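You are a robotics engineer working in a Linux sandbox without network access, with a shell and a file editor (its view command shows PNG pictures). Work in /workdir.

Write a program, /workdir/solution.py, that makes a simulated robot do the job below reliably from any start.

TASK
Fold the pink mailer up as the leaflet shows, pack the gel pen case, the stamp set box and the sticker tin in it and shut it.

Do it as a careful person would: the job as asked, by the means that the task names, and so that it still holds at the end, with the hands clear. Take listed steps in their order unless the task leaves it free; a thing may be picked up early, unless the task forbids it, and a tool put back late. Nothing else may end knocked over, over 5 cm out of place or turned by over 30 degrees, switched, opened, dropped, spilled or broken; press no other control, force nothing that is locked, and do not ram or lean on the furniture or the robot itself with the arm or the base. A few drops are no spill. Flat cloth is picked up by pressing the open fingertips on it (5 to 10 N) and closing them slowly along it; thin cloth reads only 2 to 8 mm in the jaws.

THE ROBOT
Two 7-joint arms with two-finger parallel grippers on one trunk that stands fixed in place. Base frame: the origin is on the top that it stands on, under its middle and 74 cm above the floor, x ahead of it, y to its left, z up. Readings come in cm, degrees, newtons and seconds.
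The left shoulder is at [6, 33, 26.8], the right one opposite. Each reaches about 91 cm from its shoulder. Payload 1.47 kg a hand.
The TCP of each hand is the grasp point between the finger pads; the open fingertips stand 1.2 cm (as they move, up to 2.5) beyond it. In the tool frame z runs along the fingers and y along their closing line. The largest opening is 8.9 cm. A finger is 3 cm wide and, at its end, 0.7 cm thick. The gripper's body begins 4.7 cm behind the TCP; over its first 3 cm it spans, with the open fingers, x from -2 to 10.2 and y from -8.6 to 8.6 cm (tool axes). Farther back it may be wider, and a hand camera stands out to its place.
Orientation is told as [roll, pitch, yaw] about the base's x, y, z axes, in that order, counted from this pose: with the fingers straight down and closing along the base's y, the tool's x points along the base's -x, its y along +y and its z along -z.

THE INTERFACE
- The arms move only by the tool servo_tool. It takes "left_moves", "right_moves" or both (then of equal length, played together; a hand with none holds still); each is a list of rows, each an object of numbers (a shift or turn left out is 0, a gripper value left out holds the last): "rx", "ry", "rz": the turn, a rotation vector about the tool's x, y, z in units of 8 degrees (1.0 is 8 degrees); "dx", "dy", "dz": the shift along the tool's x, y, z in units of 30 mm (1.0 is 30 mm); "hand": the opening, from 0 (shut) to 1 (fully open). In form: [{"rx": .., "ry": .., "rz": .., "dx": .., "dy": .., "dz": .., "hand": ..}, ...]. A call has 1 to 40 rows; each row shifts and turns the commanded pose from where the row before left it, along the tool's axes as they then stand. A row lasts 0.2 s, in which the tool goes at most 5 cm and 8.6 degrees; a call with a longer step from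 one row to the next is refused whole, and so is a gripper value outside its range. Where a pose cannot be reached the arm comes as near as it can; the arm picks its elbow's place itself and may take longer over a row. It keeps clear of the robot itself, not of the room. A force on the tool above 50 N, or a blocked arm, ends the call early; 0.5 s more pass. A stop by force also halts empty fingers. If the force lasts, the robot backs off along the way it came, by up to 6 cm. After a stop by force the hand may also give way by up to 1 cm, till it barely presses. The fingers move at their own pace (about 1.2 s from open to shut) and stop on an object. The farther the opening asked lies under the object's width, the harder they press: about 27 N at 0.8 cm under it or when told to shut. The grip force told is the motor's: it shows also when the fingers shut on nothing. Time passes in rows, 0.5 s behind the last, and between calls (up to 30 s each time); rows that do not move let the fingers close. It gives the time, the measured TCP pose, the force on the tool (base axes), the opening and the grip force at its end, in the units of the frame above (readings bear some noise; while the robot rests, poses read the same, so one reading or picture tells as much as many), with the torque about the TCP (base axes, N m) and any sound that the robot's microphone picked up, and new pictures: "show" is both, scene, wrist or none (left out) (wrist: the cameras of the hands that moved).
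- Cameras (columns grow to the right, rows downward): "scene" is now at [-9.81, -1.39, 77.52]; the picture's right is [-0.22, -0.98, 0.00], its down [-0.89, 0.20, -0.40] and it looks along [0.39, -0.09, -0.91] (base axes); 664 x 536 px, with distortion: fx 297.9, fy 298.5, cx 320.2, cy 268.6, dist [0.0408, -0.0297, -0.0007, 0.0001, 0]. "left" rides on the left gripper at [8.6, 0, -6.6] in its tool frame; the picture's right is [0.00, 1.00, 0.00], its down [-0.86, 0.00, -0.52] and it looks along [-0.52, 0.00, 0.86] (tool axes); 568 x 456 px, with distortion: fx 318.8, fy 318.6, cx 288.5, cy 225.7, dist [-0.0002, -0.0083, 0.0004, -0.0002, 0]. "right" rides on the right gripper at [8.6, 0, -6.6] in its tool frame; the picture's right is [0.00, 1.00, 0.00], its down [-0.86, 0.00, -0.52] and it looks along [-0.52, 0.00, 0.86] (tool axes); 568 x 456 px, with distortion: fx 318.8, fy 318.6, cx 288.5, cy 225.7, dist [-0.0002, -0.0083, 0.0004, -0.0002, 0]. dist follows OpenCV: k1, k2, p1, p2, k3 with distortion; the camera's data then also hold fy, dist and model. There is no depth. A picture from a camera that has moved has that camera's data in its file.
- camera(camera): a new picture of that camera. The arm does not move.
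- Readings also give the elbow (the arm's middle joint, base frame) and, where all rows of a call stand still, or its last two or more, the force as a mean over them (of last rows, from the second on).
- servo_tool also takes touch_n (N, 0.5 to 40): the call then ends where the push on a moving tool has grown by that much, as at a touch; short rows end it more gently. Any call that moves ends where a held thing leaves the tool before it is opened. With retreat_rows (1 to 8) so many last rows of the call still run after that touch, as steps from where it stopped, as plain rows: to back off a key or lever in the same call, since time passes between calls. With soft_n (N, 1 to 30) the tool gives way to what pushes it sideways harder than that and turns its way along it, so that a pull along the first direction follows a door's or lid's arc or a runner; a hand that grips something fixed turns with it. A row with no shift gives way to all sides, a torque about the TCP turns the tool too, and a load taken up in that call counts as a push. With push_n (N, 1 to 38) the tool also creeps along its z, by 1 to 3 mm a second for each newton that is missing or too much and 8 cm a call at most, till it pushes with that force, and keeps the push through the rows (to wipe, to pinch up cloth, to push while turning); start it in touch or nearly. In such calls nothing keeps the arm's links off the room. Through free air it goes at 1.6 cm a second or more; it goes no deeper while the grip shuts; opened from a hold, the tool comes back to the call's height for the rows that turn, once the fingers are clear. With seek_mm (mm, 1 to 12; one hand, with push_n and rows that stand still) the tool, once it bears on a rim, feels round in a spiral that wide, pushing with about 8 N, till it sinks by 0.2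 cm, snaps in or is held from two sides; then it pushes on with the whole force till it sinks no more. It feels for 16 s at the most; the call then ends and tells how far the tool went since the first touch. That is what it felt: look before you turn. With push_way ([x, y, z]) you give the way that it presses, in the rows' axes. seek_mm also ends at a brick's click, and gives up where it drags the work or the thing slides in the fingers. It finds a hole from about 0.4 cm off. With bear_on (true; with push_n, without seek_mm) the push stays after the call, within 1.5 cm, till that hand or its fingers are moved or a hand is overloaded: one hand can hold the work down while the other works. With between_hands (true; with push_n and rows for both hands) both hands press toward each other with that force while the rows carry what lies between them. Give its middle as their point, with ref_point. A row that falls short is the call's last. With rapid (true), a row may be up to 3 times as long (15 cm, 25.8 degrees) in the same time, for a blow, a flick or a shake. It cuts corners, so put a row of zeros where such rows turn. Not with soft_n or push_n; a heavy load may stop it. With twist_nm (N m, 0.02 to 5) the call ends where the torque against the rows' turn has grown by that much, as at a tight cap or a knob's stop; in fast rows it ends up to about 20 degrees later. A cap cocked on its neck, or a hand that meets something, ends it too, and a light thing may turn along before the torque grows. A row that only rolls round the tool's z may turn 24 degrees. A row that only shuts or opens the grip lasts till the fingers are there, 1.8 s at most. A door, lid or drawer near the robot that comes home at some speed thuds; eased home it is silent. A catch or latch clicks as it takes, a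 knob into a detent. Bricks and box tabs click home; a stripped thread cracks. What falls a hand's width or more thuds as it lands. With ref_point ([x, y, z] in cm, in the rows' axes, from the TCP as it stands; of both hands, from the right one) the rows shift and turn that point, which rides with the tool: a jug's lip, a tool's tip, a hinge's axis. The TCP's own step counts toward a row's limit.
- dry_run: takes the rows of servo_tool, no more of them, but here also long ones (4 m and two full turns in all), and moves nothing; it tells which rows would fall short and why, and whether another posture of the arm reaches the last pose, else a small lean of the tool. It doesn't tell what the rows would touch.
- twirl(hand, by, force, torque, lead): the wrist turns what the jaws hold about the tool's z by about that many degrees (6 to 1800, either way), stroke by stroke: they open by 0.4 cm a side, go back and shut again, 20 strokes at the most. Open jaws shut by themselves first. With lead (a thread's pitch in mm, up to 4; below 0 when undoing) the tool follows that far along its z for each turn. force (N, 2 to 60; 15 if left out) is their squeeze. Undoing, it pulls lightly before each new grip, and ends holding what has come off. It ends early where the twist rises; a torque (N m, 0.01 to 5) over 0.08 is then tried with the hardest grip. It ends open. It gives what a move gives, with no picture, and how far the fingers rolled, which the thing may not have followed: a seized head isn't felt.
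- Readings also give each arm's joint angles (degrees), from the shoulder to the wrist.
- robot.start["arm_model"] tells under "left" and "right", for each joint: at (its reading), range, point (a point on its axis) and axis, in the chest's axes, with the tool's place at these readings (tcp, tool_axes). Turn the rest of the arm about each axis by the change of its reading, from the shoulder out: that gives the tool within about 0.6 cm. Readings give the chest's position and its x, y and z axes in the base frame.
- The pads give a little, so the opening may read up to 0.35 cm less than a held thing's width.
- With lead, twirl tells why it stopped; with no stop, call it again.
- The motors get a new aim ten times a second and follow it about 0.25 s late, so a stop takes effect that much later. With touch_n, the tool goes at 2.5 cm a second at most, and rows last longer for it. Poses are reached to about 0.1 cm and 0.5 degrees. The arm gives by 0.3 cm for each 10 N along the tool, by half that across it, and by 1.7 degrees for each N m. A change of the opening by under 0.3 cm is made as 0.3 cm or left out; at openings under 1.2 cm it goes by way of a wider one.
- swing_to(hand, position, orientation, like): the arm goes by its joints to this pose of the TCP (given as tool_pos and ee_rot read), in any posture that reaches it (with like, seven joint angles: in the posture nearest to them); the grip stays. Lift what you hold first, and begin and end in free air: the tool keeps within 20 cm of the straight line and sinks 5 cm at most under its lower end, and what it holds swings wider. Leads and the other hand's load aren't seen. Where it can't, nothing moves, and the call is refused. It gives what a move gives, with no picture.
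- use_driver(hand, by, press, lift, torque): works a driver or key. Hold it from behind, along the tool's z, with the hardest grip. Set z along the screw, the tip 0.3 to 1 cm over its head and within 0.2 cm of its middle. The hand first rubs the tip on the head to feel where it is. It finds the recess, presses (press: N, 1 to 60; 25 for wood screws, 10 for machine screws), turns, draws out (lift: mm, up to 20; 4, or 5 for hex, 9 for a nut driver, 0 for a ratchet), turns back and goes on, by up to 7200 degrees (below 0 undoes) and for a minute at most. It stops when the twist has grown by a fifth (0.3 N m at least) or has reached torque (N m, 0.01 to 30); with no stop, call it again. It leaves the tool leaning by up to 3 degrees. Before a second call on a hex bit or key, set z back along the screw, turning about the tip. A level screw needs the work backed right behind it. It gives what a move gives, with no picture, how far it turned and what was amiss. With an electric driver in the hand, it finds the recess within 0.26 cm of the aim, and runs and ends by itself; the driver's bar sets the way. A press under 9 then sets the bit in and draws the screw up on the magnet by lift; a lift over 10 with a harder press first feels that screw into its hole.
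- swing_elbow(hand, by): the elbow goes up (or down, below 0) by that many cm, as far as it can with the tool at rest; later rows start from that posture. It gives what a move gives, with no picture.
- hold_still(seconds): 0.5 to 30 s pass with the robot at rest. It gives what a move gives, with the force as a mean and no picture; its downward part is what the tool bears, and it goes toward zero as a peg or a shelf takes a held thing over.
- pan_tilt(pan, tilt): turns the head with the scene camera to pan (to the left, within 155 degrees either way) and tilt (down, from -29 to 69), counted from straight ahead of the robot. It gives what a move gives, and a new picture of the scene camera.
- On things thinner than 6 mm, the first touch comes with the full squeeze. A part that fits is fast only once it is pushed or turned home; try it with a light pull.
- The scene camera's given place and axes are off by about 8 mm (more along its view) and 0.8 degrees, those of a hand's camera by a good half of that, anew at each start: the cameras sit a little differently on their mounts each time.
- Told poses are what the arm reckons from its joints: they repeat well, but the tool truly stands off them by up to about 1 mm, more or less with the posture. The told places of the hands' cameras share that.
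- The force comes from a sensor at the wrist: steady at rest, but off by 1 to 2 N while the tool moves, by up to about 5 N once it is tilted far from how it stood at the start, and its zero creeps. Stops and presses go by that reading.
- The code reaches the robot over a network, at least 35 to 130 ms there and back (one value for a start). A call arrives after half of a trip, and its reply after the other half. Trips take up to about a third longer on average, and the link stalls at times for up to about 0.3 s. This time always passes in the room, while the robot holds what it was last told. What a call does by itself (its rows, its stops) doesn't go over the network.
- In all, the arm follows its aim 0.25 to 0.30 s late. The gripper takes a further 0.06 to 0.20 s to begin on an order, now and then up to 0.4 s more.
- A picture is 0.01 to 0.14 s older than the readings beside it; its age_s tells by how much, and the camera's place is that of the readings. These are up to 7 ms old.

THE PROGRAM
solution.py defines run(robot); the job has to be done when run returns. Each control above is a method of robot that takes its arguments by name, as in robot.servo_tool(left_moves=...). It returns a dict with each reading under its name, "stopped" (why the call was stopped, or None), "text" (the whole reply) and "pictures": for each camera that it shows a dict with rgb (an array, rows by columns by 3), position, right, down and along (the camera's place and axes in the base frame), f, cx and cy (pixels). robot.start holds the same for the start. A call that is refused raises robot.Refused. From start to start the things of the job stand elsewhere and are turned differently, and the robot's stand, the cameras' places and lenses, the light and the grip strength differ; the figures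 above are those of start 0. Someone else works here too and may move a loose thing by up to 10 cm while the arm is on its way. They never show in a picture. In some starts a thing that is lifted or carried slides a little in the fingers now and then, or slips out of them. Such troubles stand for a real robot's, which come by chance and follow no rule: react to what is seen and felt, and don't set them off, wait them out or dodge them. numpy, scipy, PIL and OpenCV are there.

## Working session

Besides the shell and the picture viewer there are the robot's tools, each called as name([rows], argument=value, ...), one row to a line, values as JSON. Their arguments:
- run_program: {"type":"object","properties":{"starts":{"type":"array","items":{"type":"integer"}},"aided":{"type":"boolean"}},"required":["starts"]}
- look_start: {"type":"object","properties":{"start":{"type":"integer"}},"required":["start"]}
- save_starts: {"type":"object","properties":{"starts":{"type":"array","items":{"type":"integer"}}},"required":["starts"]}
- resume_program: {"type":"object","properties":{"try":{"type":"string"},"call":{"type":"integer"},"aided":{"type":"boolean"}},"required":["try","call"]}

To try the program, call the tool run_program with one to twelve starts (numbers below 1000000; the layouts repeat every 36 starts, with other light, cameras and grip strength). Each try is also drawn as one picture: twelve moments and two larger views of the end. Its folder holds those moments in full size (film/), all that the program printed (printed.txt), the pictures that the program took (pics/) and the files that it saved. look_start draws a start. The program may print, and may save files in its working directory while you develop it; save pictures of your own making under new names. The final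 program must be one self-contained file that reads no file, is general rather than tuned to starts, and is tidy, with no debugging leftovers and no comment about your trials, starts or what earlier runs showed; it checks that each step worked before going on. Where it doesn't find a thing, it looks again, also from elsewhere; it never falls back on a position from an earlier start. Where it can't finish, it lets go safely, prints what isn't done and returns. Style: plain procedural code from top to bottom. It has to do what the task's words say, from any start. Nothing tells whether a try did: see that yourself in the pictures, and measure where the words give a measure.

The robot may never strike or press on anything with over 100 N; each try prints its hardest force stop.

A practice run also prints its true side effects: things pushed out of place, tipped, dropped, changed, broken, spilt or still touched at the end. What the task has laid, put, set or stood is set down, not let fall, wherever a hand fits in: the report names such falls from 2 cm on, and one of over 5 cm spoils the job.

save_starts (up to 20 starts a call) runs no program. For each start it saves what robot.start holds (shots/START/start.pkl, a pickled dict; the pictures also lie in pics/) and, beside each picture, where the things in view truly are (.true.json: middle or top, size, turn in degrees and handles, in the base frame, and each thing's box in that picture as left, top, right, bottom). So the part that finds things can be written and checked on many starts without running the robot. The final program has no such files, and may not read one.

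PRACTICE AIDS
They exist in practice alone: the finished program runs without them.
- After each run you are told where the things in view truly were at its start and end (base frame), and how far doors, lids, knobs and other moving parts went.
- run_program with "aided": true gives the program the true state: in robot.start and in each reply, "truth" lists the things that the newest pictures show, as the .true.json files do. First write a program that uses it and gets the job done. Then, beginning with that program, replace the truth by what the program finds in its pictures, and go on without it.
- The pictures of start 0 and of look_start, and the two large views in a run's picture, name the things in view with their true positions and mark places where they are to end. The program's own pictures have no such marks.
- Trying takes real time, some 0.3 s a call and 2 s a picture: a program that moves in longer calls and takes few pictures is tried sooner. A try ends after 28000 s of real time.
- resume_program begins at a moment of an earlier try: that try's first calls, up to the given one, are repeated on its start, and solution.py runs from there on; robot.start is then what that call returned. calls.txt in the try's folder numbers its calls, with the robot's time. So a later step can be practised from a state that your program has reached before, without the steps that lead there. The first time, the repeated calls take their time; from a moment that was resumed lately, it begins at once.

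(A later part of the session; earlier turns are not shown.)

```bash
cd /workdir; cat src/c_blank.py src/d_sight.py src/e_ways.py
```

```text
# ---------------------------------------------------------------- the mailer
# Its frame lies on the table under the middle of its floor: x to the front wall, y to the left.

CARD = 0.3
HALF_DEPTH, HALF_WIDTH, WALL = 5.75, 9.58, 6.65
EAR_HINGE, WING_HINGE, LID_HINGE, TUCK_HINGE = 9.25, 8.42, -12.49, -23.65


def both_halves(half):
    return half + [(x, -y) for x, y in half[::-1]]


def list_panels():
    """Per panel, as the blank lies flat: its parent, a point of its crease, the way it extends and its outline."""
    panels = {
        'floor': (None, None, None, both_halves([(5.75, 9.58), (-5.75, 9.58)])),
        'front': ('floor', (5.75, 0), (1, 0), both_halves([(12.4, 9.25), (5.75, 9.25)])),
        'back': ('floor', (-5.75, 0), (-1, 0), both_halves([(-5.75, 9.25), (LID_HINGE, 9.25)])),
        'lid': ('back', (LID_HINGE, 0), (-1, 0), both_halves([(LID_HINGE, 8.42), (TUCK_HINGE, 8.42)])),
        'tuck': ('lid', (TUCK_HINGE, 0), (-1, 0), both_halves([(TUCK_HINGE, 8.0), (-27.7, 8.0), (-29.15, 7.4), (-29.78, 6.0)]))}
    ear = [(6.03, 9.25), (12.2, 9.25), (12.2, 11.7), (10.7, 14.55), (6.03, 14.55)]
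    for hand, s in SIDE.items():
        for name, parent, crease, outline in (
                ('front ear', 'front', EAR_HINGE, ear),
                ('back ear', 'back', EAR_HINGE, [(-x, y) for x, y in ear]),
                ('outer', 'floor', 9.58, [(5.9, 9.58), (5.9, 16.28), (-5.9, 16.28), (-5.9, 9.58)]),
                ('top', hand + ' outer', 16.28, [(5.45, 16.28), (5.45, 16.97), (-5.45, 16.97), (-5.45, 16.28)]),
                ('inner', hand + ' top', 16.97, [(5.45, 16.97), (5.2, 23.45), (-5.2, 23.45), (-5.45, 16.97)]),
                ('wing', 'lid', WING_HINGE, [(-12.7, 8.42), (-13.35, 10.3), (-15.0, 12.5), (-17.6, 14.22), (-20.95, 14.22), (-23.0, 8.42)])):
            panels[hand + ' ' + name] = parent, (0, s * crease), (0, s), [(x, s * y) for x, y in outline]
    return panels


PANELS = list_panels()


def panel_poses(folds):
    """Where each panel has gone from the flat blank, given the creases' angles."""
    poses = {}
    for name, (parent, crease, way, _) in PANELS.items():
        if parent is None:
            poses[name] = np.eye(4)
        elif folds.get(name):
            poses[name] = poses[parent] @ about([*crease, CARD / 2], np.cross([*way, 0], Z), folds[name])
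        else:
            poses[name] = poses[parent]
    return poses


# ---------------------------------------------------------------- seeing

POST = np.array([(-7, 0, z, 5.0) for z in range(0, 45, 4)])
MOUNT_DOUBT = np.array([0.4, 0.4, 0.7, 0.45, 0.45, 0.45])


def take_picture(hand):
    picture = dict(STATE['robot'].camera(camera=hand)['pictures'][hand], hand=hand)
    picture['balls'] = np.vstack([robot_balls(h) for h in HANDS] + [POST])
    return prepared(picture)


def prepared(picture):
    """The picture with its tints (red and blue against green), its pinkness and the part that the robot leaves free."""
    rgb = cv2.GaussianBlur(picture['rgb'].astype(np.float32), (0, 0), 0.7)
    logs = np.log(rgb + 10)
    red, blue = logs[..., 0] - logs[..., 1], logs[..., 2] - logs[..., 1]
    faded = np.interp(rgb[..., 1], [155, 200], [1, 2.5]).astype(np.float32)
    pink = np.clip(faded * np.minimum(red + blue, 2 * (red - blue)), 0, 0.6) * np.clip((rgb[..., 0] - 30) / 35, 0, 1)
    free = np.ones(pink.shape, np.uint8)
    balls = picture['balls']
    depths = apply(inverse(camera_pose(picture)), balls[:, :3])[:, 2]
    for pixel, radius, depth in zip(project(picture, balls[:, :3]), balls[:, 3], depths):
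        if depth > 2 * radius:
            cv2.circle(free, tuple(int(c) for c in pixel), int(picture['f'] * radius / depth), 0, -1)
    return dict(picture, red=red, blue=blue, light=rgb.mean(-1), pink=pink, free=free.astype(np.float32))


def camera_pose(picture, mount=None):
    """The camera's pose: as told, and corrected for the way it sits on its mount."""
    mount = STATE['mount'][picture['hand']] if mount is None else mount
    told = pose(picture['position'], np.column_stack([picture['right'], picture['down'], picture['along']]))
    return told @ pose(mount[:3], Rotation.from_rotvec(mount[3:], degrees=True).as_matrix())


def project(picture, points, mount=None):
    p = apply(inverse(camera_pose(picture, mount)), points)
    x, y = np.moveaxis(p[..., :2] / np.maximum(p[..., 2:], 0.5), -1, 0)
    k1, k2, p1, p2, k3 = picture['dist']
    r2 = np.minimum(x * x + y * y, 2.0)
    gain = 1 + r2 * (k1 + r2 * (k2 + r2 * k3))
    near = r2 < 2.0
    return np.stack([picture['cx'] + picture['f'] * (x * gain + near * (2 * p1 * x * y + p2 * (r2 + 2 * x * x))),
                     picture['cy'] + picture['fy'] * (y * gain + near * (2 * p2 * x * y + p1 * (r2 + 2 * y * y)))], -1)


def sample(image, pixels):
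    pixels = np.clip(pixels, -100, 2000).astype(np.float32)
    return cv2.remap(image, pixels[..., 0], pixels[..., 1], cv2.INTER_LINEAR)


def plane(corner, size, cell, z):
    """The points of a level grid; rows run along x and columns along y."""
    x, y = np.meshgrid(*[c + np.arange(0, s, cell) for c, s in zip(corner, size)], indexing='ij')
    return np.stack([x, y, np.full_like(x, z, float)], -1)


def stencil(outlines, yaw, cell, reach):
    """A mask of outlines turned by an angle, with their origin in its middle."""
    half = int(reach / cell)
    mask = np.zeros((2 * half + 1,) * 2, np.uint8)
    for corners in outlines:
        corners = np.asarray(corners, float)[:, :2] @ turn(Z, yaw)[:2, :2].T / cell + half
        cv2.fillPoly(mask, [np.round(corners[:, ::-1] * 16).astype(np.int32)], 255, cv2.LINE_AA, 4)
    return mask.astype(np.float32) / 255


def correlate(grid, mask):
    return cv2.filter2D(grid.astype(np.float32), -1, mask, borderType=cv2.BORDER_CONSTANT)


def list_rim_points():
    """Points along the panels' edges: the panel's number, the point and one a little outside it."""
    rows = []
    for number, panel in enumerate(PANELS.values()):
        corners = np.array(panel[3], float)
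        for a, b in zip(corners, np.roll(corners, -1, 0)):
            out = unit([b[1] - a[1], a[0] - b[0]])
            out *= np.sign(out @ (a + b - 2 * corners.mean(0)))
            count = int(np.linalg.norm(b - a) / 0.6)
            along = unit(b - a)
            for share in (np.arange(count) + 0.5) / max(count, 1):
                p = a + share * (b - a)
                rows.append([number, *p, CARD / 2, *(p + 0.2 * along), CARD / 2, *(p + 0.2 * out), CARD / 2])
    rows = np.array(rows)
    return rows[:, 0].astype(int), rows[:, 1:].reshape(-1, 3, 3)


RIM_PANEL, RIM_POINTS = list_rim_points()


def rim_points(B, folds):
    poses = (B @ np.array(list(panel_poses(folds).values())))[RIM_PANEL]
    return np.einsum('nij,nkj->nki', poses[:, :3, :3], RIM_POINTS) + poses[:, None, :3, 3]


def silhouette(picture, B, folds, mount=None):
    mask = np.zeros(picture['pink'].shape, np.uint8)
    for name, T in panel_poses(folds).items():
        corners = project(picture, apply(B @ T, [(x, y, CARD / 2) for x, y in PANELS[name][3]]), mount)
        cv2.fillPoly(mask, [np.round(np.clip(corners, -2000, 2000) * 16).astype(np.int32)], 1, cv2.LINE_8, 4)
    return mask.astype(np.float32)


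def outline(picture, B, folds, mount=None):
    """The rim points that lie on the model's outline in a picture: their numbers, places, normals and pixels to the cm."""
    points = rim_points(B, folds)
    at, along, out = np.moveaxis(project(picture, points, mount), 1, 0)
    normal = (along - at)[:, ::-1] * [1, -1]
    normal /= np.linalg.norm(normal, axis=1, keepdims=True) + 1e-9
    normal *= np.sign(np.sum(normal * (out - at), 1, keepdims=True))
    scale = picture['f'] / np.linalg.norm(points[:, 0] - picture['position'], axis=1, keepdims=True)
    across = at[:, None] + normal[:, None] * (scale * [-0.5, 0.3, 0.55, 0.9])[..., None]
    inside = sample(silhouette(picture, B, folds, mount), across) > 0.5
    chosen = np.flatnonzero(inside[:, 0] & ~inside[:, 1:].any(1) & (sample(picture['free'], across).min(1) > 0.99))
    return chosen, at[chosen], normal[chosen], scale[chosen]


def match_edges(picture, B, folds, mount, reach):
    """Pairs the model's outline with pink edges up to a distance away.
    Gives the rim points' numbers, their normals, the edges' places in the picture, and how many were looked for."""
    chosen, at, normal, scale = outline(picture, B, folds, mount)
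    if not len(chosen):
        return chosen, normal, at, 0
    steps = np.arange(-int(reach * scale.max()) - 4, int(reach * scale.max()) + 5)
    line = at[:, None] + normal[:, None] * steps[:, None]
    profile = sample(picture['pink'], line)
    drop = (profile[:, :-4] + profile[:, 1:-3] - profile[:, 3:-1] - profile[:, 4:]) / 2
    steps = steps[2:-2]
    worth = np.minimum(drop, 0.2 + 0.2 * drop) * (1 - 0.5 * (steps / (reach * scale + 1)) ** 2) * (sample(picture['free'], line)[:, 2:-2] > 0.99)
    best = np.clip(np.argmax(worth, 1), 1, len(steps) - 2)
    rows = np.arange(len(best))
    before, peak, after = (drop[rows, best + k] for k in (-1, 0, 1))
    offset = steps[best] + np.clip(0.5 * (after - before) / np.maximum(2 * peak - before - after, 1e-3), -1.5, 1.5)
    good = (peak > 0.13) & (worth[rows, best] > 0.07)
    return chosen[good], normal[good], (at + normal * offset[:, None])[good], len(chosen)


def fit_mailer(pictures, B, folds, loose=(), calibrate=False, reaches=(2.0, 1.2, 0.7, 0.4, 0.3)):
    """Fits the mailer's pose, its loose creases and perhaps the cameras' mounts to the outline in pictures.
    Gives the pose, the creases' angles, the mounts and the share of the outline that agrees."""
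    count = 3 + len(loose)
    doubt = np.r_[3.0, 3.0, 10.0, [15.0] * len(loose), np.tile(MOUNT_DOUBT, 2 * calibrate)]
    values = np.r_[np.zeros(count), [m for hand in HANDS for m in STATE['mount'][hand]] * calibrate]

    def model(values):
        mounts = dict(zip(HANDS, values[count:].reshape(2, 6))) if calibrate else STATE['mount']
        return B @ flat_pose(*values[:3]), dict(folds, **{n: folds.get(n, 0) + v for n, v in zip(loose, values[3:])}), mounts

    def misses(values):
        now, angles, mounts = model(values)
        points = rim_points(now, angles)[:, 0]
        return np.concatenate([np.sum((project(p, points[chosen], mounts[p['hand']]) - edges) * normal, 1)
                               for p, (chosen, normal, edges, _) in zip(pictures, matches)])

    for reach in reaches:
        now, angles, mounts = model(values)
        matches = [match_edges(p, now, angles, mounts[p['hand']], reach) for p in pictures]
        for _ in range(3):
            miss = misses(values)
            J = np.array([misses(values + 0.01 * e) - miss for e in np.eye(len(values))]).T / 0.01
            weight = 0.4 / (1 + (miss / (4.0 * reach)) ** 2) ** 2
            values = values - np.linalg.solve(J.T * weight @ J + np.diag(doubt ** -2), J.T * weight @ miss + values / doubt ** 2)
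    looked = sum(m[3] for m in matches)
    return (*model(values), np.sum(np.abs(misses(values)) < 2.0) / max(looked, 40))


def search_mailer(picture, B, folds):
    """The pose near B at which the mailer's outline best parts pink from the rest of a picture."""
    chosen = outline(picture, B, folds)[0]
    if not len(chosen):
        return B
    points = rim_points(np.eye(4), folds)[chosen]
    frames = np.array([B @ flat_pose(x, y, yaw) for x in np.arange(-12, 13, 1.5) for y in np.arange(-12, 13, 1.5) for yaw in range(-42, 43, 7)])
    inner, outer = (sample(np.minimum(picture['pink'], 0.3), project(picture, carried(frames, points[:, 0] + k * (points[:, 2] - points[:, 0]))))
                    for k in (-5, 5))
    return frames[np.argmax(np.mean(inner - outer, 1))]


# ---------------------------------------------------------------- the map of the table

MAP_CORNER, MAP_SIZE = np.array([-20.0, -110.0]), (120, 220)
BLANK_OUTLINES = [panel[3] for panel in PANELS.values()]


def map_layers(pictures):
    """Per square centimetre of the table's plane: whether it is seen, pink, dark or of the table's colour.
    Each spot is taken from the nearest picture that is not too bright there."""
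    grid = plane(MAP_CORNER - 0.25, MAP_SIZE, 0.5, 0.0)
    nearest = np.full(grid.shape[:2], np.inf)
    layers = np.zeros(grid.shape[:2] + (4,), np.float32)
    for picture in pictures:
        pixels = project(picture, grid)
        red, blue, light, pink, free = (sample(picture[name], pixels) for name in ('red', 'blue', 'light', 'pink', 'free'))
        seen = free > 0.99
        bright = np.percentile(light[seen], 90)
        plain = seen & (light > 0.6 * bright) & (pink < 0.2)
        table = (np.hypot(red - np.median(red[plain]), 0.7 * (blue - np.median(blue[plain]))) < 0.11) & (light > 0.35 * bright)
        distance = np.where(seen, np.linalg.norm(grid - picture['position'], axis=-1) * (1 + (light > 195)), np.inf)
        layers[distance < nearest] = np.stack([seen, pink > 0.25, light < 0.3 * bright, table], -1)[distance < nearest]
        nearest = np.minimum(nearest, distance)
    return np.moveaxis(cv2.resize(layers, MAP_SIZE[::-1], interpolation=cv2.INTER_AREA), -1, 0)


def find_blank(pictures):
    """The flat blank's rough pose in the pictures, or None."""
    seen, pink, dark, table = map_layers(pictures)
    best = 0, None
    for yaw in range(-180, 180, 4):
        inner = stencil(BLANK_OUTLINES, yaw, 1.0, 35)
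        around = cv2.dilate(inner, np.ones((5, 5))) - inner
        score = (correlate(pink - (seen - pink), inner) - correlate(pink, around)) / inner.sum()
        cell = np.unravel_index(np.argmax(score), score.shape)
        if score[cell] > best[0]:
            best = score[cell], flat_pose(*(MAP_CORNER + cell), yaw)
    return best[1] if best[0] > 0.4 else None


# ---------------------------------------------------------------- the things to pack

# Their length, width and height, and their tint (red, blue) against the table.
ITEMS = {'gel pen case': ((13.5, 4.0, 1.6), (-0.75, 0.0)),
         'stamp set box': ((9.5, 4.8, 1.7), (0.0, -0.7)),
         'sticker tin': ((7.0, 4.5, 1.6), (0.1, 0.45))}
BOARD = 0.6


def oblong(length, width):
    return both_halves([(length / 2, width / 2), (-length / 2, width / 2)])


def find_item(picture, name, corner, size, cell, base=BOARD, yaws=range(0, 180, 6)):
    """Looks in a part of the table for an item's coloured rim round its white label. Gives how well it fits, and its pose."""
    (length, width, height), tint = ITEMS[name]
    pixels = project(picture, plane(corner, size, cell, base + height))
    red, blue, light, free = (sample(picture[layer], pixels) for layer in ('red', 'blue', 'light', 'free'))
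    tints = np.stack([red - 0.11, blue + 0.16], -1)
    along, aside = tints @ unit(tint), np.abs(tints @ unit([-tint[1], tint[0]]))
    colour = np.clip((along - 1.5 * np.maximum(aside - 0.12, 0)) / np.linalg.norm(tint), 0, 1) * np.clip(light / 40, 0, 1) * free
    scores = []
    for yaw in yaws:
        whole, label, halo = (stencil([oblong(*s)], yaw, cell, length / 2 + 2) for s in (
            (length, width), (0.72 * length, 0.56 * width), (length + 3, width + 3)))
        rim = (whole - label) / np.sum(whole - label)
        rest = 0.6 * label / label.sum() + 0.4 * (halo - whole) / np.sum(halo - whole)
        on_rim, off_rim = correlate(colour, rim), correlate(colour, rest)
        spread = np.sqrt(np.maximum(2 * correlate(colour ** 2, rim + rest) - (on_rim + off_rim) ** 2, 0))
        scores.append((on_rim - off_rim) / (spread + 0.12))
    scores = np.array(scores)
    k, i, j = np.unravel_index(np.argmax(scores), scores.shape)
    return scores[k, i, j], flat_pose(corner[0] + i * cell, corner[1] + j * cell, yaws[k], base)


# ---------------------------------------------------------------- the hands' ways round the mailer
# A way is a list of waypoints in the mailer's frame, for the left hand. The right hand takes its mirror image.

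MIRROR = np.diag([1.0, -1.0, 1.0, 1.0])
RIM, LIFTED = 7.0, 75
HINGE = np.array([-HALF_DEPTH, 0, 6.89])


def sided(hand, way):
    return way if hand == 'left' else [(MIRROR @ T @ MIRROR, width) for T, width in way]


def leaning(lean, camera=X, ahead=0.0):
    """Tool axes with the wrist leaning out to the side, and perhaps a little to the front."""
    return turn(Y, ahead) @ tool_axes(Z * cos(lean) + Y * sin(lean), camera)


def pokes(points, lean=52, ahead=0.0):
    """Shut fingers that come in from the side."""
    return [fingers_at(point, leaning(lean, X, ahead)) for point in points]


def prop(point, axes):
    """Shut fingers with their lowest corner on a point."""
    return fingers_at(point, axes, 0.0, -np.sign(np.round(axes[2, :2], 3)) * [1.4, 0.6])


def pad(x, y, z, tilt, width=FULL, lean=0.0):
    """The front finger's tip on a point, the hand closing across the front wall."""
    axes = leaning(lean, Y, tilt)
    return fingers_at([x, y, z], axes, width, (0, width / 2 * np.sign(axes[0, 1])))


def front_pinch(y=4.0, z=3.0, width=0.0, angle=90):
    """Fingers on either side of the front wall, which stands at an angle."""
    T, _ = fingers_at([HALF_DEPTH, y, z], leaning(15, Y), max(width, CARD))
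    return about([HALF_DEPTH, 0, CARD / 2], Y, 90 - angle) @ T, width


def straddle(x, y, z, width):
    """Fingers on either side of a side wall."""
    return fingers_at([x, y, z], leaning(0, X, 4), width)


def roller(y, z, lean, width):
    """The inner finger's tip on a point, the hand closing across a side wall."""
    axes = leaning(lean, X, 4)
    return fingers_at([0.5, y, z], axes, width, (0, -np.sign(axes[1, 1]) * width / 2))


def on_rim(y, z):
    return fingers_at([0, y, z], leaning(20, Y), FULL, (-1.5, 0))


def edges(points, y=2.0, edge=-1, ahead=6):
    """The rear (-1) or front (1) lower corner of shut fingers on points (x, z)."""
    axes = leaning(50, X, ahead)
    return [fingers_at([x, y, z], axes, 0.0, (1.5 * edge, -0.65 * np.sign(axes[2, 1]))) for x, z in points]


LOOKOUT = pokes([(6, 17, 22)], 25)
WING_VIEW, LID_VIEW = pokes([(-6, 21, 19)], 42), pokes([(0, 22, 15)], 50)
OVERLOOK = [fingers_at([-4, 11, 24], leaning(15, -Y))]
ON_FLOOR = fingers_at([0, 0, CARD], leaning(0), 7.0)


def lifting_way(y):
    """The front finger goes under the half raised front wall, carries its edge up and ends astride the wall."""
    y = min(y + 5, 4)
    way = [pad(13.5, y, 2, 15), pad(13, y, 0.25, 15)]
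    for angle in (8, 16, 24, 32, 42, 52, 62, 73):
        x, z = HALF_DEPTH + 0.15 * sin(angle) + WALL * cos(angle), 0.15 - 0.15 * cos(angle) + WALL * sin(angle)
        bite, lag = np.interp(angle, [32, 50], [0.5, 0.1]), np.interp(angle, [8, 42, 73], [0.7, 0.9, 3.4])
        way.append(pad(x - bite - lag * sin(15) / cos(15), y, max(0.25, z - lag), 15, lean=np.interp(angle, [42, 73], [0, 15])))
    return way + [pad(6.75, y, 2.85, 15, 1.5, 15), front_pinch(y, angle=LIFTED)]


def tipped(angle):
    """How the front wall moves when the floor is tipped over the back crease and the wall is kept nearly upright."""
    return (shift(z=-np.interp(angle, [60, 90], [0, 0.15])) @ about([-HALF_DEPTH, 0, CARD / 2], -Y, angle)
            @ about([HALF_DEPTH, 0, CARD / 2], -Y, min(5, angle / 9) - angle))


def ear_way(end, wall, up):
    """Round an ear of the front (1) or back (-1) wall, which stands at an angle, folding it in."""
    sweep = [(-2.6 if end > 0 else -3.3, 13.3), (1.0, 13.1), (3.5, 11.6), (5.2, 9.6), (5.0, 7.5), (4.0, 5.9), (2.9, 5.2)]
    return pokes([(end * (HALF_DEPTH + up * cos(wall) - inside * sin(wall)), y,
                   CARD / 2 + up * sin(wall) + max(0, inside - 1.5) * cos(wall)) for inside, y in sweep])


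TO_FRONT_EAR = pokes([(8.4, 16, 11)])
TO_BACK_EAR = pokes([(1, 6, 3), (0, 9, 3.5), (0, 12, 5), (-1, 17.5, 4), (-9.5, 17.5, 3)])
FROM_BACK_EAR = pokes([(-2, 5.4, 3), (-1.2, 5.4, 9), (0, 17.5, 11)])
RIGHTING_BACK = pokes([(-15, 17.5, 12), (-15, 12.8, 12), (-6, 12.8, 13.5), (-11, 12.8, 13.5), (-11, 17.5, 13.5), (0, 17.5, 13)])
UNDER_SIDE = [roller(26, 11, 42, 0), roller(25, 2.8, 42, 0), roller(21.6, 2.8, 42, 0)]
SIDE_UP = [roller(9.7 + 12.3 * cos(a), 12.3 * sin(a), 43, np.interp(a, [10, 85], [0, 5.0])) for a in (25, 40, 55, 70, 85)]
SIDE_OVER = [roller(*row) for row in (
    (9.0, 11.0, 40, 5.0), (7.4, 10.0, 30, 4.8), (6.6, 8.8, 20, 4.6), (6.5, 7.0, 10, 4.5), (6.5, 5.8, 0, 4.4), (6.5, 4.2, 0, 3.9),
    (6.5, 2.3, 0, 3.5), (6.8, 1.9, 0, 3.1), *[(9.8 - width, 0.95, 0, width) for width in np.arange(2.8, 1.2, -0.3)], (8.75, 0.95, 0, 1.0))]
SIDE_AGAIN = [roller(*row) for row in (
    (14, 14, 50, 7.0), (14, 8.6, 50, 7.0), (10, 8.6, 50, 7.0), (7.8, 9.6, 50, 7.0), (6.2, 10, 50, 7.0), (6.6, 8.5, 40, 5.2), (6.5, 7.0, 20, 4.5))] + SIDE_OVER[4:]


def wing_way(lid):
    """Round a wing of the lid, which leans forward by an angle, folding it in; and the way out again.
    The push begins low down and far out, where it bends the wing's crease sooner than the lid's."""
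    sweep = [(7, 19, 5.6), (-3.6, 19, 2.7), (-3.6, 12.5, 2.7), (0, 12.5, 2.7), (1.8, 11.7, 2.9), (3.2, 10.5, 3.8), (4.6, 8.6, 5.0),
             (4.8, 6.3, 5.6), (3.6, 4.6, 5.6), (2.0, 3.8, 5.6)]
    out = [(5.7, 4.5, 5.6), (8.2, 7, 5.6), (8.7, 17, 5.6)]
    return [pokes(apply(about(HINGE, Y, lid), HINGE + part)) for part in (sweep, out)]


def bending_way():
    """Against the lid's inside, bending it back."""
    spots = [apply(about(HINGE, Y, angle), HINGE + [1.7, 3.8, 6.5]) for angle in (0, -20, -40, -62)]
    return pokes([(1, 15, 14), (0, 3.8, 13.4)] + spots, ahead=18)


def lid_spot(lid, along):
    """A point (x, z) on the lid's outside."""
    return apply(about(HINGE, Y, lid), HINGE + [-CARD / 2, 0, along])[::2]


def behind_lid(lid):
    return [edges([lid_spot(lid - 15, 9.5)], y, 1, 0)[0] for y in (19, 6)]


TUCK_BEND = edges([(9.5, 7.3), (9.45, 4.5), (9.35, 1.7), (8.75, 2.6), (7.9, 4.0), (6.9, 5.8), (5.8, 7.4), (4.4, 7.8)])
TUCK_ROUND = edges([(6.5, 7.6), (10, 8), (10.5, 14), (6.3, 14.5)])
TUCK_IN = edges([(6.3, 12), (5.6, 10.9), (4.5, 10.6), (3.1, 10.7), (3.3, 9.6), (3.8, 8.4), (4.3, 7.5)])
LID_HOME = edges([lid_spot(a, 10) for a in (58, 70, 78, 85, 90, 91.5)], 2, 1, 0)


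def item_grasp(end, lean, back):
    """Fingers across an item, in the frame under its middle, with the camera over one end and the wrist leaning to the other."""
    axes = tool_axes(Z * cos(lean) - end * X * sin(lean), end * X)
    return pose([-end * back, 0, 0.4 + 1.5 * sin(lean)], axes)


GRASPS = [item_grasp(end, lean, back) for lean, back in ((0, 0.0), (20, 0.0), (20, 2.4)) for end in (1, -1)]
```

```bash
cd /workdir; cat src/f_plan.py
```

```text
# ---------------------------------------------------------------- choosing where to work

COLUMNS = np.array([(6.0, 33.0, 6.3), (6.0, -33.0, 6.3), (-7.0, 0.0, 5.5)])
COARSE_HAND = np.array([(0, 0, 1.2, 1.6), (0, 3, -6.5, 3.2), (0, -3, -6.5, 3.2), (8.8, 0, -6.8, 3.0), (0, 0, -13, 5.5), (0, 0, -25, 5.2)])
STEPS = np.array([1.5, 1.5, 6.0])
# For each stage: the panels that lie flat, and how far forward the floor needs the table under it.
FLAT, WALLED, FORMED = ('floor', 'outer', 'inner', 'back', 'wing', 'tuck'), ('floor', 'outer', 'inner'), ('floor',)
BORNE = {FLAT: 0.0, WALLED: 3.5, FORMED: 4.5}


def inside_table(dark):
    """How far each spot is inside the table's edges. They are square to each other, and the dark floor shows beyond them."""
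    cells = plane(MAP_CORNER, MAP_SIZE, 1.0, 0.0)[..., :2]

    def edge(angle, floor):
        out = cells @ [cos(angle), sin(angle)]
        steps = np.correlate(np.histogram(out[floor], np.arange(0.5, 120))[0], np.repeat([-1, 1], 4))
        return steps.max(), np.argmax(steps) + 4.0 - out

    longest = max(range(360), key=lambda angle: edge(angle, dark)[0])
    inside = np.full(dark.shape, 100.0)
    for angle in longest + np.arange(0, 360, 90):
        step, gap = edge(angle, dark & (inside > 1))
        if step > 50:
            inside = np.minimum(inside, gap)
    return inside


def map_room(pictures, B):
    """Notes how far each spot of the table is from its edge and from the low and the tall things on it."""
    seen, pink, dark, table = (layer > 0.5 for layer in map_layers(pictures))
    cells = plane(MAP_CORNER, MAP_SIZE, 1.0, 0.0)
    blank = np.zeros(seen.shape, np.uint8)
    for corners in BLANK_OUTLINES:
        cv2.fillPoly(blank, [np.round(apply(B, [(*p, 0) for p in corners])[:, 1::-1] - MAP_CORNER[::-1]).astype(np.int32)], 1)
    STATE['room'] = {'table': inside_table(dark & (cells[..., 0] > -5))}
    things = (STATE['room']['table'] > 1) & seen & ~table & ~dark & ~ndimage.binary_dilation(blank, iterations=3)
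    things = ndimage.binary_opening(things, np.ones((2, 2)))
    low = np.min([np.linalg.norm(cells - I[:3, 3], axis=-1) for I in STATE['items'].values()], 0) < 12
    for name, mask in (('low', things & low), ('tall', things & ~low)):
        mask[0, 0] = True
        mask = ndimage.binary_fill_holes(ndimage.binary_closing(mask, iterations=2) | mask)
        STATE['room'][name] = ndimage.distance_transform_edt(~mask) - ndimage.distance_transform_edt(mask)


def room(name, points):
    cells = (points[..., :2] - MAP_CORNER).reshape(-1, 2).T
    return ndimage.map_coordinates(STATE['room'][name], cells, order=1, mode='nearest').reshape(points.shape[:-1])


def column_gap(points):
    return np.min([np.hypot(points[..., 0] - x, points[..., 1] - y) - radius for x, y, radius in COLUMNS], 0)


def leeway(hand, frames, way, shortest=SHORTEST):
    """For each frame, the least room (cm) that the arm has along a way: to its limits, the robot and the things around."""
    least = np.full(len(frames), np.inf)
    radii = COARSE_HAND[:, 3]
    for T, _ in way:
        poses = frames @ T
        length, balls = stretch(hand, poses), carried(poses, COARSE_HAND[:, :3])
        gaps = [column_gap(balls) - radii - 3] + [np.hypot(np.maximum(room(name, balls), 0), np.maximum(balls[..., 2] - top, 0)) - radii + 1.5
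                                                   for name, top in (('low', 1.5), ('tall', 8))]
        apart = np.min(np.linalg.norm((balls - shoulder(OTHER[hand]))[..., :2], axis=-1) - 9.7 - 1.6 * radii, 1)
        least = np.min([least, apart, LONGEST + 1 - length, length - shortest, (174 - np.abs(wrist_roll(hand, poses))) / 5, *np.min(gaps, 2)], 0)
    return least


def worry(gap, wanted=3.0):
    return np.maximum(wanted - gap, 0) ** 2 + 25 * np.maximum(-gap, 0)


def unease(hand, frames, way, shortest=SHORTEST):
    return worry(leeway(hand, frames, sided(hand, way), shortest))


def lying_points(names):
    """Points round the edges of those panels whose names hold one of these words."""
    numbers = [number for number, name in enumerate(PANELS) if any(word in name for word in names)]
    return RIM_POINTS[np.isin(RIM_PANEL, numbers), 0][::6]


def item_gap(points):
    return np.min([np.linalg.norm(np.maximum(np.abs(apply(inverse(I), points)[..., :2]) - np.array(ITEMS[name][0][:2]) / 2, 0), axis=-1)
                   for name, I in STATE['items'].items()], 0)


def crowding(frames, names):
    """How badly these panels, lying flat, would run into things, or the floor over the table's edge.
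    For a toll, the side walls alone may lie over the rim of the items' board."""
    points = carried(frames, lying_points(names))
    corners = carried(frames, [(x, y, 0) for x in (-HALF_DEPTH, BORNE[names]) for y in (-HALF_WIDTH, HALF_WIDTH)])
    low, tall = room('low', points).min(1), room('tall', points).min(1)
    cost = worry(np.minimum(low, tall) - 0.5, 2.0)
    if names == WALLED:
        cost = np.minimum(cost, 6 + worry(np.min([low + 4.5, item_gap(points).min(1), tall], 0) - 0.5, 2.0))
    return 2 * cost + worry(room('table', corners).min(1), 2.0)


def lifting_choices():
    """Props on the floor for the helping hand, each with the place, nearly in line, where the leading hand pushes on the front edge."""
    return [(prop([-2.9, y, CARD], turn(Z, back) @ leaning(lean)), 3.5 - y)
            for lean in (35, 48) for y in (4.5, 8.0, 1.0) for back in (30, 5, 55)]


def tipping_choices():
    """Props on the back wall for the helping hand, well to the side of the leading hand."""
    return [prop([-10.5, max(y, 8 - STATE['pinch']), CARD], turn(Z, back) @ leaning(lean, -Y))
            for lean, back, y in ((40, 45, 5), (48, 30, 6), (48, 12, 7.5))]


def lifting_unease(lead, frames):
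    leading = {y: unease(lead, frames, [pad(13, y, 0, 3), lifting_way(y)[0], lifting_way(y)[-1]], UPRIGHT_SHORTEST) for y in (2.5, -1.0, -4.5)}
    return np.array([unease(OTHER[lead], frames, [spot]) + leading[y] + 0.2 * k for k, (spot, y) in enumerate(lifting_choices())])


def tipping_unease(lead, frames):
    way = [(tipped(angle) @ front_pinch(STATE['pinch'])[0], 0) for angle in (0, 90, 138)]
    swept = column_gap(carried(frames, lying_points(('tuck', 'wing', 'back ear', 'inner')))).min(1)
    return (np.array([unease(OTHER[lead], frames, [spot]) + k for k, spot in enumerate(tipping_choices())])
            + unease(lead, frames, way, UPRIGHT_SHORTEST) + worry(swept - 0.5, 2.0))


def walls_unease(lead, frames):
    both = ear_way(1, 90, 3)[::6] + TO_BACK_EAR[-1:] + ear_way(-1, 80, 1.5)[::6] + [UNDER_SIDE[1], SIDE_UP[-1], SIDE_OVER[-1]]
    return unease(lead, frames, both + [front_pinch(STATE['pinch']), bending_way()[-1]]) + unease(OTHER[lead], frames, both + RIGHTING_BACK[:2])


def grasp_leeway(hand, frames):
    """For each grasp and each frame of an item, the room that the arm has, less a toll for the less plain grasps."""
    return np.array([leeway(hand, frames, [(shift(z=z) @ G @ shift(z=-2), 0) for z in (3, 12)]) - 0.7 * (k // 2) for k, G in enumerate(GRASPS)])


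def closing_unease(lead, frames):
    wing = [wing_way(-20)[0][k] for k in (1, 2, -1)]
    total = unease(lead, frames, wing + [front_pinch(2), *behind_lid(-20), TUCK_BEND[2], LID_HOME[-1]])
    total += unease(OTHER[lead], frames, wing + [on_rim(9.1, RIM)])
    putting = {hand: grasp_leeway(hand, frames @ flat_pose(0, 0, 90)).reshape(-1, 2, len(frames)).max(1) for hand in HANDS}
    for I in STATE['items'].values():
        taking = {hand: grasp_leeway(hand, I[None]).reshape(-1, 2, 1).max(1) for hand in HANDS}
        total += worry(np.max([np.minimum(taking[hand], putting[hand]) for hand in HANDS], (0, 1))) / 2
        x, y, _ = np.einsum('nji,nj->in', frames[:, :3, :3], I[:3, 3] - frames[:, :3, 3])
        total += worry(np.hypot(np.maximum(np.abs(x + 3) - 8.5, 0), np.maximum(np.abs(y) - 14.2, 0)) - 7, 5.0) / 3
    return total


def grid_round(B, turns=11):
    """Poses of the mailer round its present one."""
    offsets = np.stack(np.meshgrid(*[np.arange(-n, n + 1) for n in (16, 22, turns)], indexing='ij'), -1)
    spots = offsets * STEPS + [B[0, 3], B[1, 3], yaw_of(B)]
    frames = np.tile(np.eye(4), (spots.size // 3, 1, 1))
    frames[:, :2, 3] = spots.reshape(-1, 3)[:, :2]
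    frames[:, :3, :3] = Rotation.from_euler('z', spots.reshape(-1, 3)[:, 2:], degrees=True).as_matrix()
    return spots, frames


def cheapest_path(spots, toll, cost):
    """The poses from the grid's middle to where the cost, with the tolls on the way there, is least."""
    toll, cost = toll.reshape(spots.shape[:3]), cost.reshape(spots.shape[:3])
    start = tuple(np.array(toll.shape) // 2)
    strides = 0.1 * np.linalg.norm(np.indices((3, 3, 3)) - 1, axis=0)
    total = np.full(toll.shape, 1e9)
    total[start] = 0.0
    for _ in range(60):
        total = np.minimum(total, ndimage.grey_erosion(total, structure=-strides, mode='nearest') + toll)
    cell = np.unravel_index(np.argmin(total + cost + 2 * (total > 0)), total.shape)
    STATE['planned'] = round(total[cell], 1), round(cost[cell], 1)  # dev
    path = [spots[cell]]
    padded = np.pad(total, 1, constant_values=1e9)
    while cell != start:
        near = padded[tuple(slice(c, c + 3) for c in cell)] + strides
        near[1, 1, 1] = 1e9
        cell = tuple(np.array(cell) + np.unravel_index(np.argmin(near), near.shape) - 1)
        path.append(spots[cell])
    path = np.array(path[::-1])
    path[1:-1] = (path[:-2] + path[1:-1] + path[2:]) / 3
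    return [flat_pose(*spot) for spot in path[1:]]


def plan_slide(lead, lying):
    """Where to slide the mailer by its front wall for the next stage, with an eye on the later ones."""
    spots, frames = grid_round(STATE['box'])
    crowded = crowding(frames, lying)
    cost = closing_unease(lead, frames)
    if lying != FORMED:
        cost = 0.2 * np.minimum(cost, 30) + walls_unease(lead, frames)
    if lying == FLAT:
        cost = 0.2 * np.minimum(cost, 30) + tipping_unease(lead, frames).min(0)
    x, y, yaw = spots.reshape(-1, 3).T
    askew = (yaw / 25) ** 2 + (np.maximum(33 - x, 0) / 5) ** 2 + (np.maximum(np.abs(y) - 30, 0) / 12) ** 2
    pinch = front_pinch(STATE['pinch'], angle=LIFTED if lying == FLAT else 90)
    return cheapest_path(spots, 0.05 * (crowded + unease(lead, frames, [pinch], UPRIGHT_SHORTEST)), cost + crowded + askew)


def starting_unease(lead, frames):
    return lifting_unease(lead, frames).min(0) + unease(OTHER[lead], frames, LOOKOUT) / 8 + 6 * (SIDE[lead] * frames[:, 1, 3] < 0)


def plan_drag(hand):
    """Where to drag the flat blank so that both hands get at it. Dragging does not turn it."""
    spots, frames = grid_round(STATE['box'], 0)
    crowded = crowding(frames, FLAT)
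    cost = np.min([starting_unease(lead, frames) for lead in HANDS], 0)
    return cheapest_path(spots, 0.1 * (crowded + unease(hand, frames, [ON_FLOOR])), cost + crowded)
```

```bash
cd /workdir; sed -n 1,400p src/g_steps.py
```

```text
# ---------------------------------------------------------------- finding things

def in_place(hand, way):
    return placed(STATE['box'], sided(hand, way))


def follow(hand, way, step=3.0, swivel=8.0):
    if not move(hand, in_place(hand, way), step, swivel):
        raise Trouble(f'the {hand} hand could not go its way')


def go_to(hand, way, height=0.0):
    """Brings a hand through free air to a waypoint by the mailer."""
    if not travel(hand, eased(hand, in_place(hand, way)[0]), height):
        raise Trouble(f'the {hand} hand could not get to its place')


def raised(waypoint, height):
    return shift(z=height) @ waypoint[0], waypoint[1]


def survey():
    """Looks over the table from above until the blank and the things to pack are found."""
    move_hands({hand: [(aim(hand)[0], 0.0)] for hand in HANDS})
    pictures, fits = [], {name: (0.0, None) for name in ITEMS}
    for x, y, z, lean, enough in ((38, 36, 45, 15, 2.0), (46, 36, 45, 38, 0.42), (36, 20, 32, 15, 0.42), (30, 58, 45, 15, 0.38), (52, 20, 45, 30, 0.3)):
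        for hand in HANDS:
            waypoint = sided(hand, [fingers_at([x, y, z], tool_axes(Z * cos(lean) - X * sin(lean), X))])[0]
            if len(pictures) < 2 and swing(hand, waypoint) or travel(hand, waypoint):
                pictures.append(take_picture(hand))
                for name in ITEMS:
                    fits[name] = max(fits[name], find_item(pictures[-1], name, MAP_CORNER, MAP_SIZE, 0.4), key=lambda fit: fit[0])
        note('survey', [round(float(fit), 2) for fit, _ in fits.values()])
        B = find_blank(pictures) if all(fit > enough for fit, _ in fits.values()) else None
        if B is not None:
            STATE['items'] = {name: I for name, (_, I) in fits.items()}
            STATE['box'] = fit_mailer(pictures, B, {})[0]
            map_room(pictures[:4], STATE['box'])
            return
    raise Trouble('the blank or one of the things to pack is not to be seen')


def look(hand, loose=(), picture=None):
    """Updates the mailer's pose and its loose creases from a hand's camera. Tells whether it was seen well."""
    picture = picture or take_picture(hand)
    B, folds, rough = STATE['box'], STATE['folds'], not STATE['mount'][hand].any()
    fits = [fit_mailer([picture], B, folds, loose, rough)]
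    if fits[0][3] < 0.75:
        guesses = [(B, dict(folds, **{name: folds.get(name, 0) + change})) for name in loose[:1] for change in (-45, -30, -15, 15, 30)]
        fits += [fit_mailer([picture], *guess, loose, rough) for guess in guesses + [(search_mailer(picture, B, folds), folds)]]
    B, folds, _, share = max(fits, key=lambda fit: fit[3] + 0.1 * (fit is fits[0]))
    STATE['share'] = share  # dev
    if share > 0.5:
        STATE['box'], STATE['folds'] = B, folds
    return share > 0.5


def look_flat(hand, picture=None):
    """Looks at the blank, whose front wall may have kept a bend."""
    return look(hand, tuple(STATE['folds']), picture)


def calibrate(lead):
    """Views the flat blank from two sides with each camera, to learn where it lies and how the cameras sit."""
    for _ in range(3):
        pictures, poses = [], []
        for hand in (lead, OTHER[lead]):
            if within_reach(hand, LOOKOUT):
                travel(hand, eased(hand, in_place(hand, LOOKOUT)[0]))
        for hand in (lead, OTHER[lead]):
            for way in (OVERLOOK, LOOKOUT):
                if within_reach(hand, way) and travel(hand, eased(hand, in_place(hand, way)[0])):
                    untwist(hand)
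                    picture = take_picture(hand)
                    if look_flat(hand, picture):
                        pictures.append(picture)
                        poses.append(STATE['box'])
        if len(poses) > 1 and max(pose_gap(B, poses[-1]) for B in poses) < 2.5:
            B, _, mounts, share = fit_mailer(pictures, STATE['box'], STATE['folds'], calibrate=True)
            note('calibrated', len(pictures), round(share, 2), {h: m.round(1) for h, m in mounts.items()})
            if share > 0.7:
                STATE['box'], STATE['mount'] = B, mounts
                return
    raise Trouble('the blank is not to be seen well enough')


# ---------------------------------------------------------------- folding the tray

def set_folds(**angles):
    STATE['folds'].update({name.replace('_', ' '): angle for name, angle in angles.items()})


def feel_down(hand, push, depth, step):
    """Lowers a hand step by step, by a depth at most, until it bears on something with this force."""
    zero = force(hand)[2]
    for _ in range(int(depth / step)):
        nudge(hand, -step * Z)
        if force(hand)[2] - zero > push:
            return


def drag():
    """Where the flat blank lies too near or too far, drags it by its floor. Gives the hand that is to lead."""
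    for _ in range(6):
        before = STATE['box']
        cost, lead = min((starting_unease(hand, before[None])[0], hand) for hand in HANDS)
        hand = max(HANDS, key=lambda hand: leeway(hand, before[None], [ON_FLOOR])[0])
        path = plan_drag(hand)[:7] if cost > 12 else []
        note('lead', lead, round(cost), [np.round([*B[:2, 3], yaw_of(B)]) for B in [STATE['box']] + path[-1:]], STATE.get('planned'))
        if len(path) < 2:
            break
        park(OTHER[hand])
        go_to(hand, [raised(ON_FLOOR, 20)])
        if look_flat(hand) and pose_gap(before, STATE['box']) < 3:
            follow(hand, [raised(ON_FLOOR, 0.6)])
            press_down(hand, 11)
            G = inverse(before) @ aim(hand)[0]
            move(hand, [(B @ G, ON_FLOOR[1]) for B in path], 1.5)
            nudge(hand, 20 * Z)
            STATE['box'] = path[len(path) * 2 // 3]
        if not look_flat(hand):
            check(hand, tuple(STATE['folds']))
    return lead


def lift_front(hand, y):
    """Raises the front wall by friction on its edge, gets a finger under it and pinches it. Tells whether it is held."""
    follow(hand, [pad(13.0, y, 1.0, 3), pad(12.9, y, 0.25, 3)])
    feel_down(hand, 2.5, 0.5, 0.12)
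    for inward, down in ((1.0, 0.25), (0.35, 0.1)):
        nudge(hand, STATE['box'][:3, :3] @ [-inward, 0, -down], 0.2)
    arc = [pad(HALF_DEPTH + WALL * cos(a) - 0.9, y, (WALL - 0.5) * sin(a) - 0.25, 3) for a in (4, 10, 20, 30, 42)]
    for way, step in ((arc, 0.5), ([pad(13.5, y, 4, 3)] + lifting_way(y)[:-2], 3.0), (lifting_way(y)[-2:], 0.5)):
        if not move(hand, in_place(hand, way), step):
            return False
    return 0.15 < grip(hand, 0) < 0.6


def raise_front(lead, attempt):
    """One hand pins the floor while the other raises the front wall. Later attempts pin it in other ways."""
    helper, before = OTHER[lead], STATE['box']
    costs = lifting_unease(lead, before[None])[:, 0]
    good = [k for k in np.argsort(costs) if costs[k] < costs.min() + 10]
    spot, y = lifting_choices()[good[attempt // 2 % len(good)]]
    note('  pin', good[attempt // 2 % len(good)], len(good), costs.min().round(), y)
    go_to(lead, [pad(13.4, y + 4, 13, 3)])
    go_to(helper, [raised(spot, 8)])
    if look_flat(lead) and pose_gap(before, STATE['box']) < 2:
        pinned = move(helper, in_place(helper, [raised(spot, 0.4)]), 2.0) and press_down(helper, 33, 0.035)
        held = pinned and look_flat(lead) and lift_front(lead, y)
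        nudge(helper, 11 * Z)
        if held:
            set_folds(front=LIFTED)
            STATE['pinch'] = min(y + 5, 4)
            return True
        grip(lead, FULL)
        nudge(lead, 9 * Z)
        set_folds(front=15)
    go_to(helper, LOOKOUT)
    check(lead, tuple(STATE['folds']))
    return False


def holding(hand, least=0.15):
    if opening(hand) < least:
        raise Trouble(f'the mailer has slipped from the {hand} hand')


def slide(lead, lying):
    """Slides the mailer by its front wall to a good place for the next stage; the other hand goes along above it.
    A side wall that is to pass over the items' board is tilted up meanwhile."""
    helper = OTHER[lead]
    path = plan_slide(lead, lying)
    note('plan', lying[-1], len(path), [np.round([*B[:2, 3], yaw_of(B)]) for B in path[-1:]], STATE['planned'])
    if path:
        go_to(helper, LOOKOUT)
        G, points = inverse(STATE['box']) @ aim(lead)[0], lying_points(lying)
        over = points[room('low', carried(np.array(path), points)).min(0) < 0.5]
        side = np.sign(over[:, 1].sum()) * (lying == WALLED)
        tilt = shift(z=0.4 * abs(side)) @ about([0, -side * HALF_WIDTH, 0], X, 3.5 * side)
        note('  tilt', side)
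        poses = [B @ tilt for B in [STATE['box']] + path] + path[-1:] if side else path
        move_hands({lead: [(B @ G, 0.0) for B in poses], helper: [eased(helper, placed(B, sided(helper, LOOKOUT))[0]) for B in poses]}, 2.2, 6.0)
        STATE['box'] = measured(lead) @ inverse(G)
        STATE['box'] = flat_pose(*STATE['box'][:2, 3], yaw_of(STATE['box']))
        holding(lead)
    return bool(path)


def within_reach(hand, way):
    return leeway(hand, np.eye(4)[None], [eased(hand, in_place(hand, way)[0])])[0] > -1


def check(hand, loose=()):
    """Looks at the mailer from the side, and from above if that shows too little. Gives the picture."""
    for way in (LOOKOUT, pokes([(12, 18, 28)], 15), pokes([(8, 6, 36)], 0)):
        if within_reach(hand, way):
            go_to(hand, way)
            untwist(hand)
            picture = take_picture(hand)
            if look(hand, loose, picture):
                return picture
    raise Trouble('the mailer is not to be seen as it should be')


def own_grip(hand):
    """The pose that a hand holds in the mailer's frame, as the left hand's."""
    return sided(hand, [(inverse(STATE['box']) @ aim(hand)[0], 0.0)])[0][0]


def pin_back(hand):
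    """Pins the back wall in the first way that the arm can reach. Gives that waypoint."""
    for k in np.argsort(tipping_unease(OTHER[hand], STATE['box'][None])[:, 0]):
        spot = tipping_choices()[k]
        way = in_place(hand, [raised(spot, height) for height in (12, 3, 0.4)])
        note('  pin back', k)
        if travel(hand, eased(hand, way[0])) and move(hand, way[1:]) and press_down(hand, 15):
            return spot
        nudge(hand, max(14 - measured(hand)[2, 3], 0) * Z)
        go_to(hand, LOOKOUT)
    raise Trouble('the back wall could not be pinned')


def tip_floor(lead):
    """Tips the floor over the pinned back wall, so far that the crease keeps most of a right angle, and lays it down again."""
    helper, G, zero = OTHER[lead], own_grip(lead), force(lead)[2]
    spot = pin_back(helper)
    follow(lead, [(tipped(a) @ G, 0.0) for a in np.linspace(0, 105, 12)[1:]])
    # Once the helper has gone, only the pressure on the floor keeps the back wall from sliding.
    sunk = 0.0
    while sunk < 0.7 and force(lead)[2] - zero < 11:
        sunk += 0.12
        nudge(lead, -0.12 * Z)
    follow(helper, [(shift(-0.5, 0.5, 1.7) @ spot[0], 0.0), (shift(-4, 15, 20) @ spot[0], 0.0)])
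    go_to(helper, pokes([(4, 21, 24)], 25))
    for angles in ((110, 115), (120, 125), (130, 134, 138)):
        note('  tip', angles[0], round(sunk, 2), force(lead).round())
        if not move(lead, in_place(lead, [(shift(z=-sunk * (138 - a) / 33) @ tipped(a) @ G, 0.0) for a in angles])) or force(lead)[2] - zero > 30:
            break
    else:
        wait(10)
    follow(lead, [(tipped(a) @ G, 0.0) for a in np.linspace(angles[0], 0, 14)[1:]])


def raise_back(lead):
    helper = OTHER[lead]
    follow(lead, [(about([HALF_DEPTH, 0, CARD / 2], Y, LIFTED - 90) @ own_grip(lead), 0.0)], 1.0, 4.0)
    set_folds(front=90)
    check(helper)
    for _ in range(3):
        tip_floor(lead)
        holding(lead)
        set_folds(back=66)
        check(helper, ('back',))
        if STATE['folds']['back'] > 57:
            return
    raise Trouble('the back wall does not stay up')


def fold_ears(hand, up):
    """Folds the two ears on one side in, far enough to spring back to a right angle."""
    follow(hand, TO_FRONT_EAR + ear_way(1, 90, 3))
    wait(3)
    follow(hand, TO_BACK_EAR + ear_way(-1, min(STATE['folds']['back'] + 3, 90), up))
    wait(3)
    follow(hand, FROM_BACK_EAR)
    set_folds(**{hand + ' front ear': 92, hand + ' back ear': 92})


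def right_walls(hand, angle):
    """Presses two pinched ears down, so that their walls come up by an angle."""
    nudge(hand, lag(hand) * Z)
    zero = force(hand)[2]
    feel_down(hand, 4, 1.6, 0.2)
    goal = measured(hand)[2, 3] - 0.085 * angle
    for _ in range(24):
        over, push = measured(hand)[2, 3] - goal, force(hand)[2] - zero
        if over < 0.1 or push > 26:
            break
        # The ears slide at about 11 N but stick at first; what the arm has given beyond that comes as a jump.
        nudge(hand, -np.clip(over - 0.15 - max(push - 11, 0) / 14, 0.04, 0.3) * Z)
    note('  pressed', round(angle), round(force(hand)[2] - zero), round(measured(hand)[2, 3] - goal, 2), round(measured(hand)[2, 3] - 2.4, 2))
    nudge(hand, (lag(hand) - 0.05) * Z, 0.3)
    set_folds(back=88, front=88)


def take_ears(hand):
    """Pinches the two folded ears and takes the mailer over from the other hand. The front wall is first made to lean
    like the back wall; pressing the ears down then rights both."""
    other, angle = OTHER[hand], np.clip(STATE['folds']['back'], 77.5, 79.5)
    hinge = STATE['box'] @ about([HALF_DEPTH, 0, CARD / 2], Y, 90 - angle) @ inverse(STATE['box'])
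    move(other, placed(hinge, [aim(other)]), 1.0, 4.0)
    follow(hand, [straddle(0, 9, 10, 4.0), straddle(0, 9, 2.0, 4.0)])
    follow(hand, [straddle(0, 9.1, 2.0, 1.0)], 0.5)
    grip(hand, 0)
    holding(hand)
    grip(other, 3)
    nudge(other, 8 * Z)
    right_walls(hand, 89 - angle)


def roll_side(hand):
    """Raises a side wall, rolls it over the ears and presses its tabs into the floor, while the other hand holds the far side."""
    other = OTHER[hand]
    G = own_grip(other)
    follow(hand, UNDER_SIDE[:1])
    follow(other, [(shift(z=1.5) @ about([0, HALF_WIDTH, 0], -X, 8) @ G, 0.0)], 1.0, 3.0)
    follow(hand, UNDER_SIDE[1:], 2.0)
    follow(other, [(G, 0.0)], 1.0, 3.0)
    holding(other)
    follow(hand, SIDE_UP, 2.0)
    clicks = STATE['clicks']
    for push, way in ((24, SIDE_OVER), (36, SIDE_AGAIN), (36, SIDE_AGAIN)):
        follow(hand, way, 1.0)
        jammed = grip(hand, 0) > 1.3
        note('side', hand, 'width', opening(hand), 'clicks', STATE['clicks'] - clicks)
        nudge(hand, -0.3 * Z)
        grip(hand, 3)
        follow(hand, [straddle(0.5, 9.25, 9, 3)])
        if jammed:
            continue
        follow(hand, [straddle(0.5, 9.2, 8.7, 0)])
        grip(hand, 0)
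        follow(hand, [straddle(0.5, 9.2, 7.6, 0)])
        press_down(hand, push)
        nudge(hand, (lag(hand) + 2) * Z)
        note('  clicks', STATE['clicks'] - clicks)
        if STATE['clicks'] >= clicks + 2:
            break
        # Ears that ride high keep the wall's top from closing; the other hand presses its side down too.
        feel_down(other, 6, 0.6, 0.2)
    if STATE['clicks'] == clicks:
        raise Trouble(f'the tabs of the {hand} side have not clicked home')
    set_folds(**{f'{hand} {name}': 90 for name in ('outer', 'top', 'inner', 'front ear', 'back ear')})


def take_side(hand):
    """Pinches a finished side wall and takes the mailer over from the other hand."""
    other = OTHER[hand]
    follow(hand, [straddle(0.5, 9.25, 9.5, 3.5)])
    grip(hand, 3.5)
    follow(hand, [straddle(0.5, 9.25, 2.3, 3.5)])
    follow(hand, [straddle(0.5, 9.25, 2.3, 1.3)], 0.5)
    grip(hand, 0)
    holding(hand, 0.6)
    grip(other, 3)
    follow(other, [straddle(0, 9.25, 10, 3)])


def bend_lid_back(hand):
    """Leaves the lid leaning back, to make room for a hand in the tray."""
    follow(hand, bending_way())
    wait(3)
    follow(hand, bending_way()[3:4] + pokes([(0, 5, 14.5), (2, 16, 15)]))
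    set_folds(lid=-21)


def take_front(hand, y):
    go_to(hand, [front_pinch(y, 10.5, 2.4)])
    grip(hand, 2.4)
    follow(hand, [front_pinch(y, 3, 2.4)])
    follow(hand, [front_pinch(y)])
    grip(hand, 0)
    holding(hand)


def let_go(hand):
    grip(hand, 2.4)
    nudge(hand, 8 * Z)


def fold_tray():
    """Folds the blank into an open tray. Gives the hand that has led."""
    for attempt in range(6):
        lead = drag()
        calibrate(lead)
        if raise_front(lead, attempt):
            break
    else:
        raise Trouble('the front wall could not be raised')
    helper = OTHER[lead]
    slide(lead, FLAT)
    raise_back(lead)
    if slide(lead, WALLED):
        check(helper, ('back',))
    fold_ears(helper, 1.5)
    follow(helper, RIGHTING_BACK)
    set_folds(back=79)
    check(helper, ('back',))
    take_ears(helper)
    check(lead)
    bend_lid_back(lead)
    check(lead, ('lid',))
    fold_ears(lead, 1.8)
    check(lead, ('lid', 'back'))
    if STATE['folds']['back'] < 85.5:
        right_walls(helper, min(88 - STATE['folds']['back'], 6))
    roll_side(lead)
    take_side(lead)
    check(helper, ('lid',))
```

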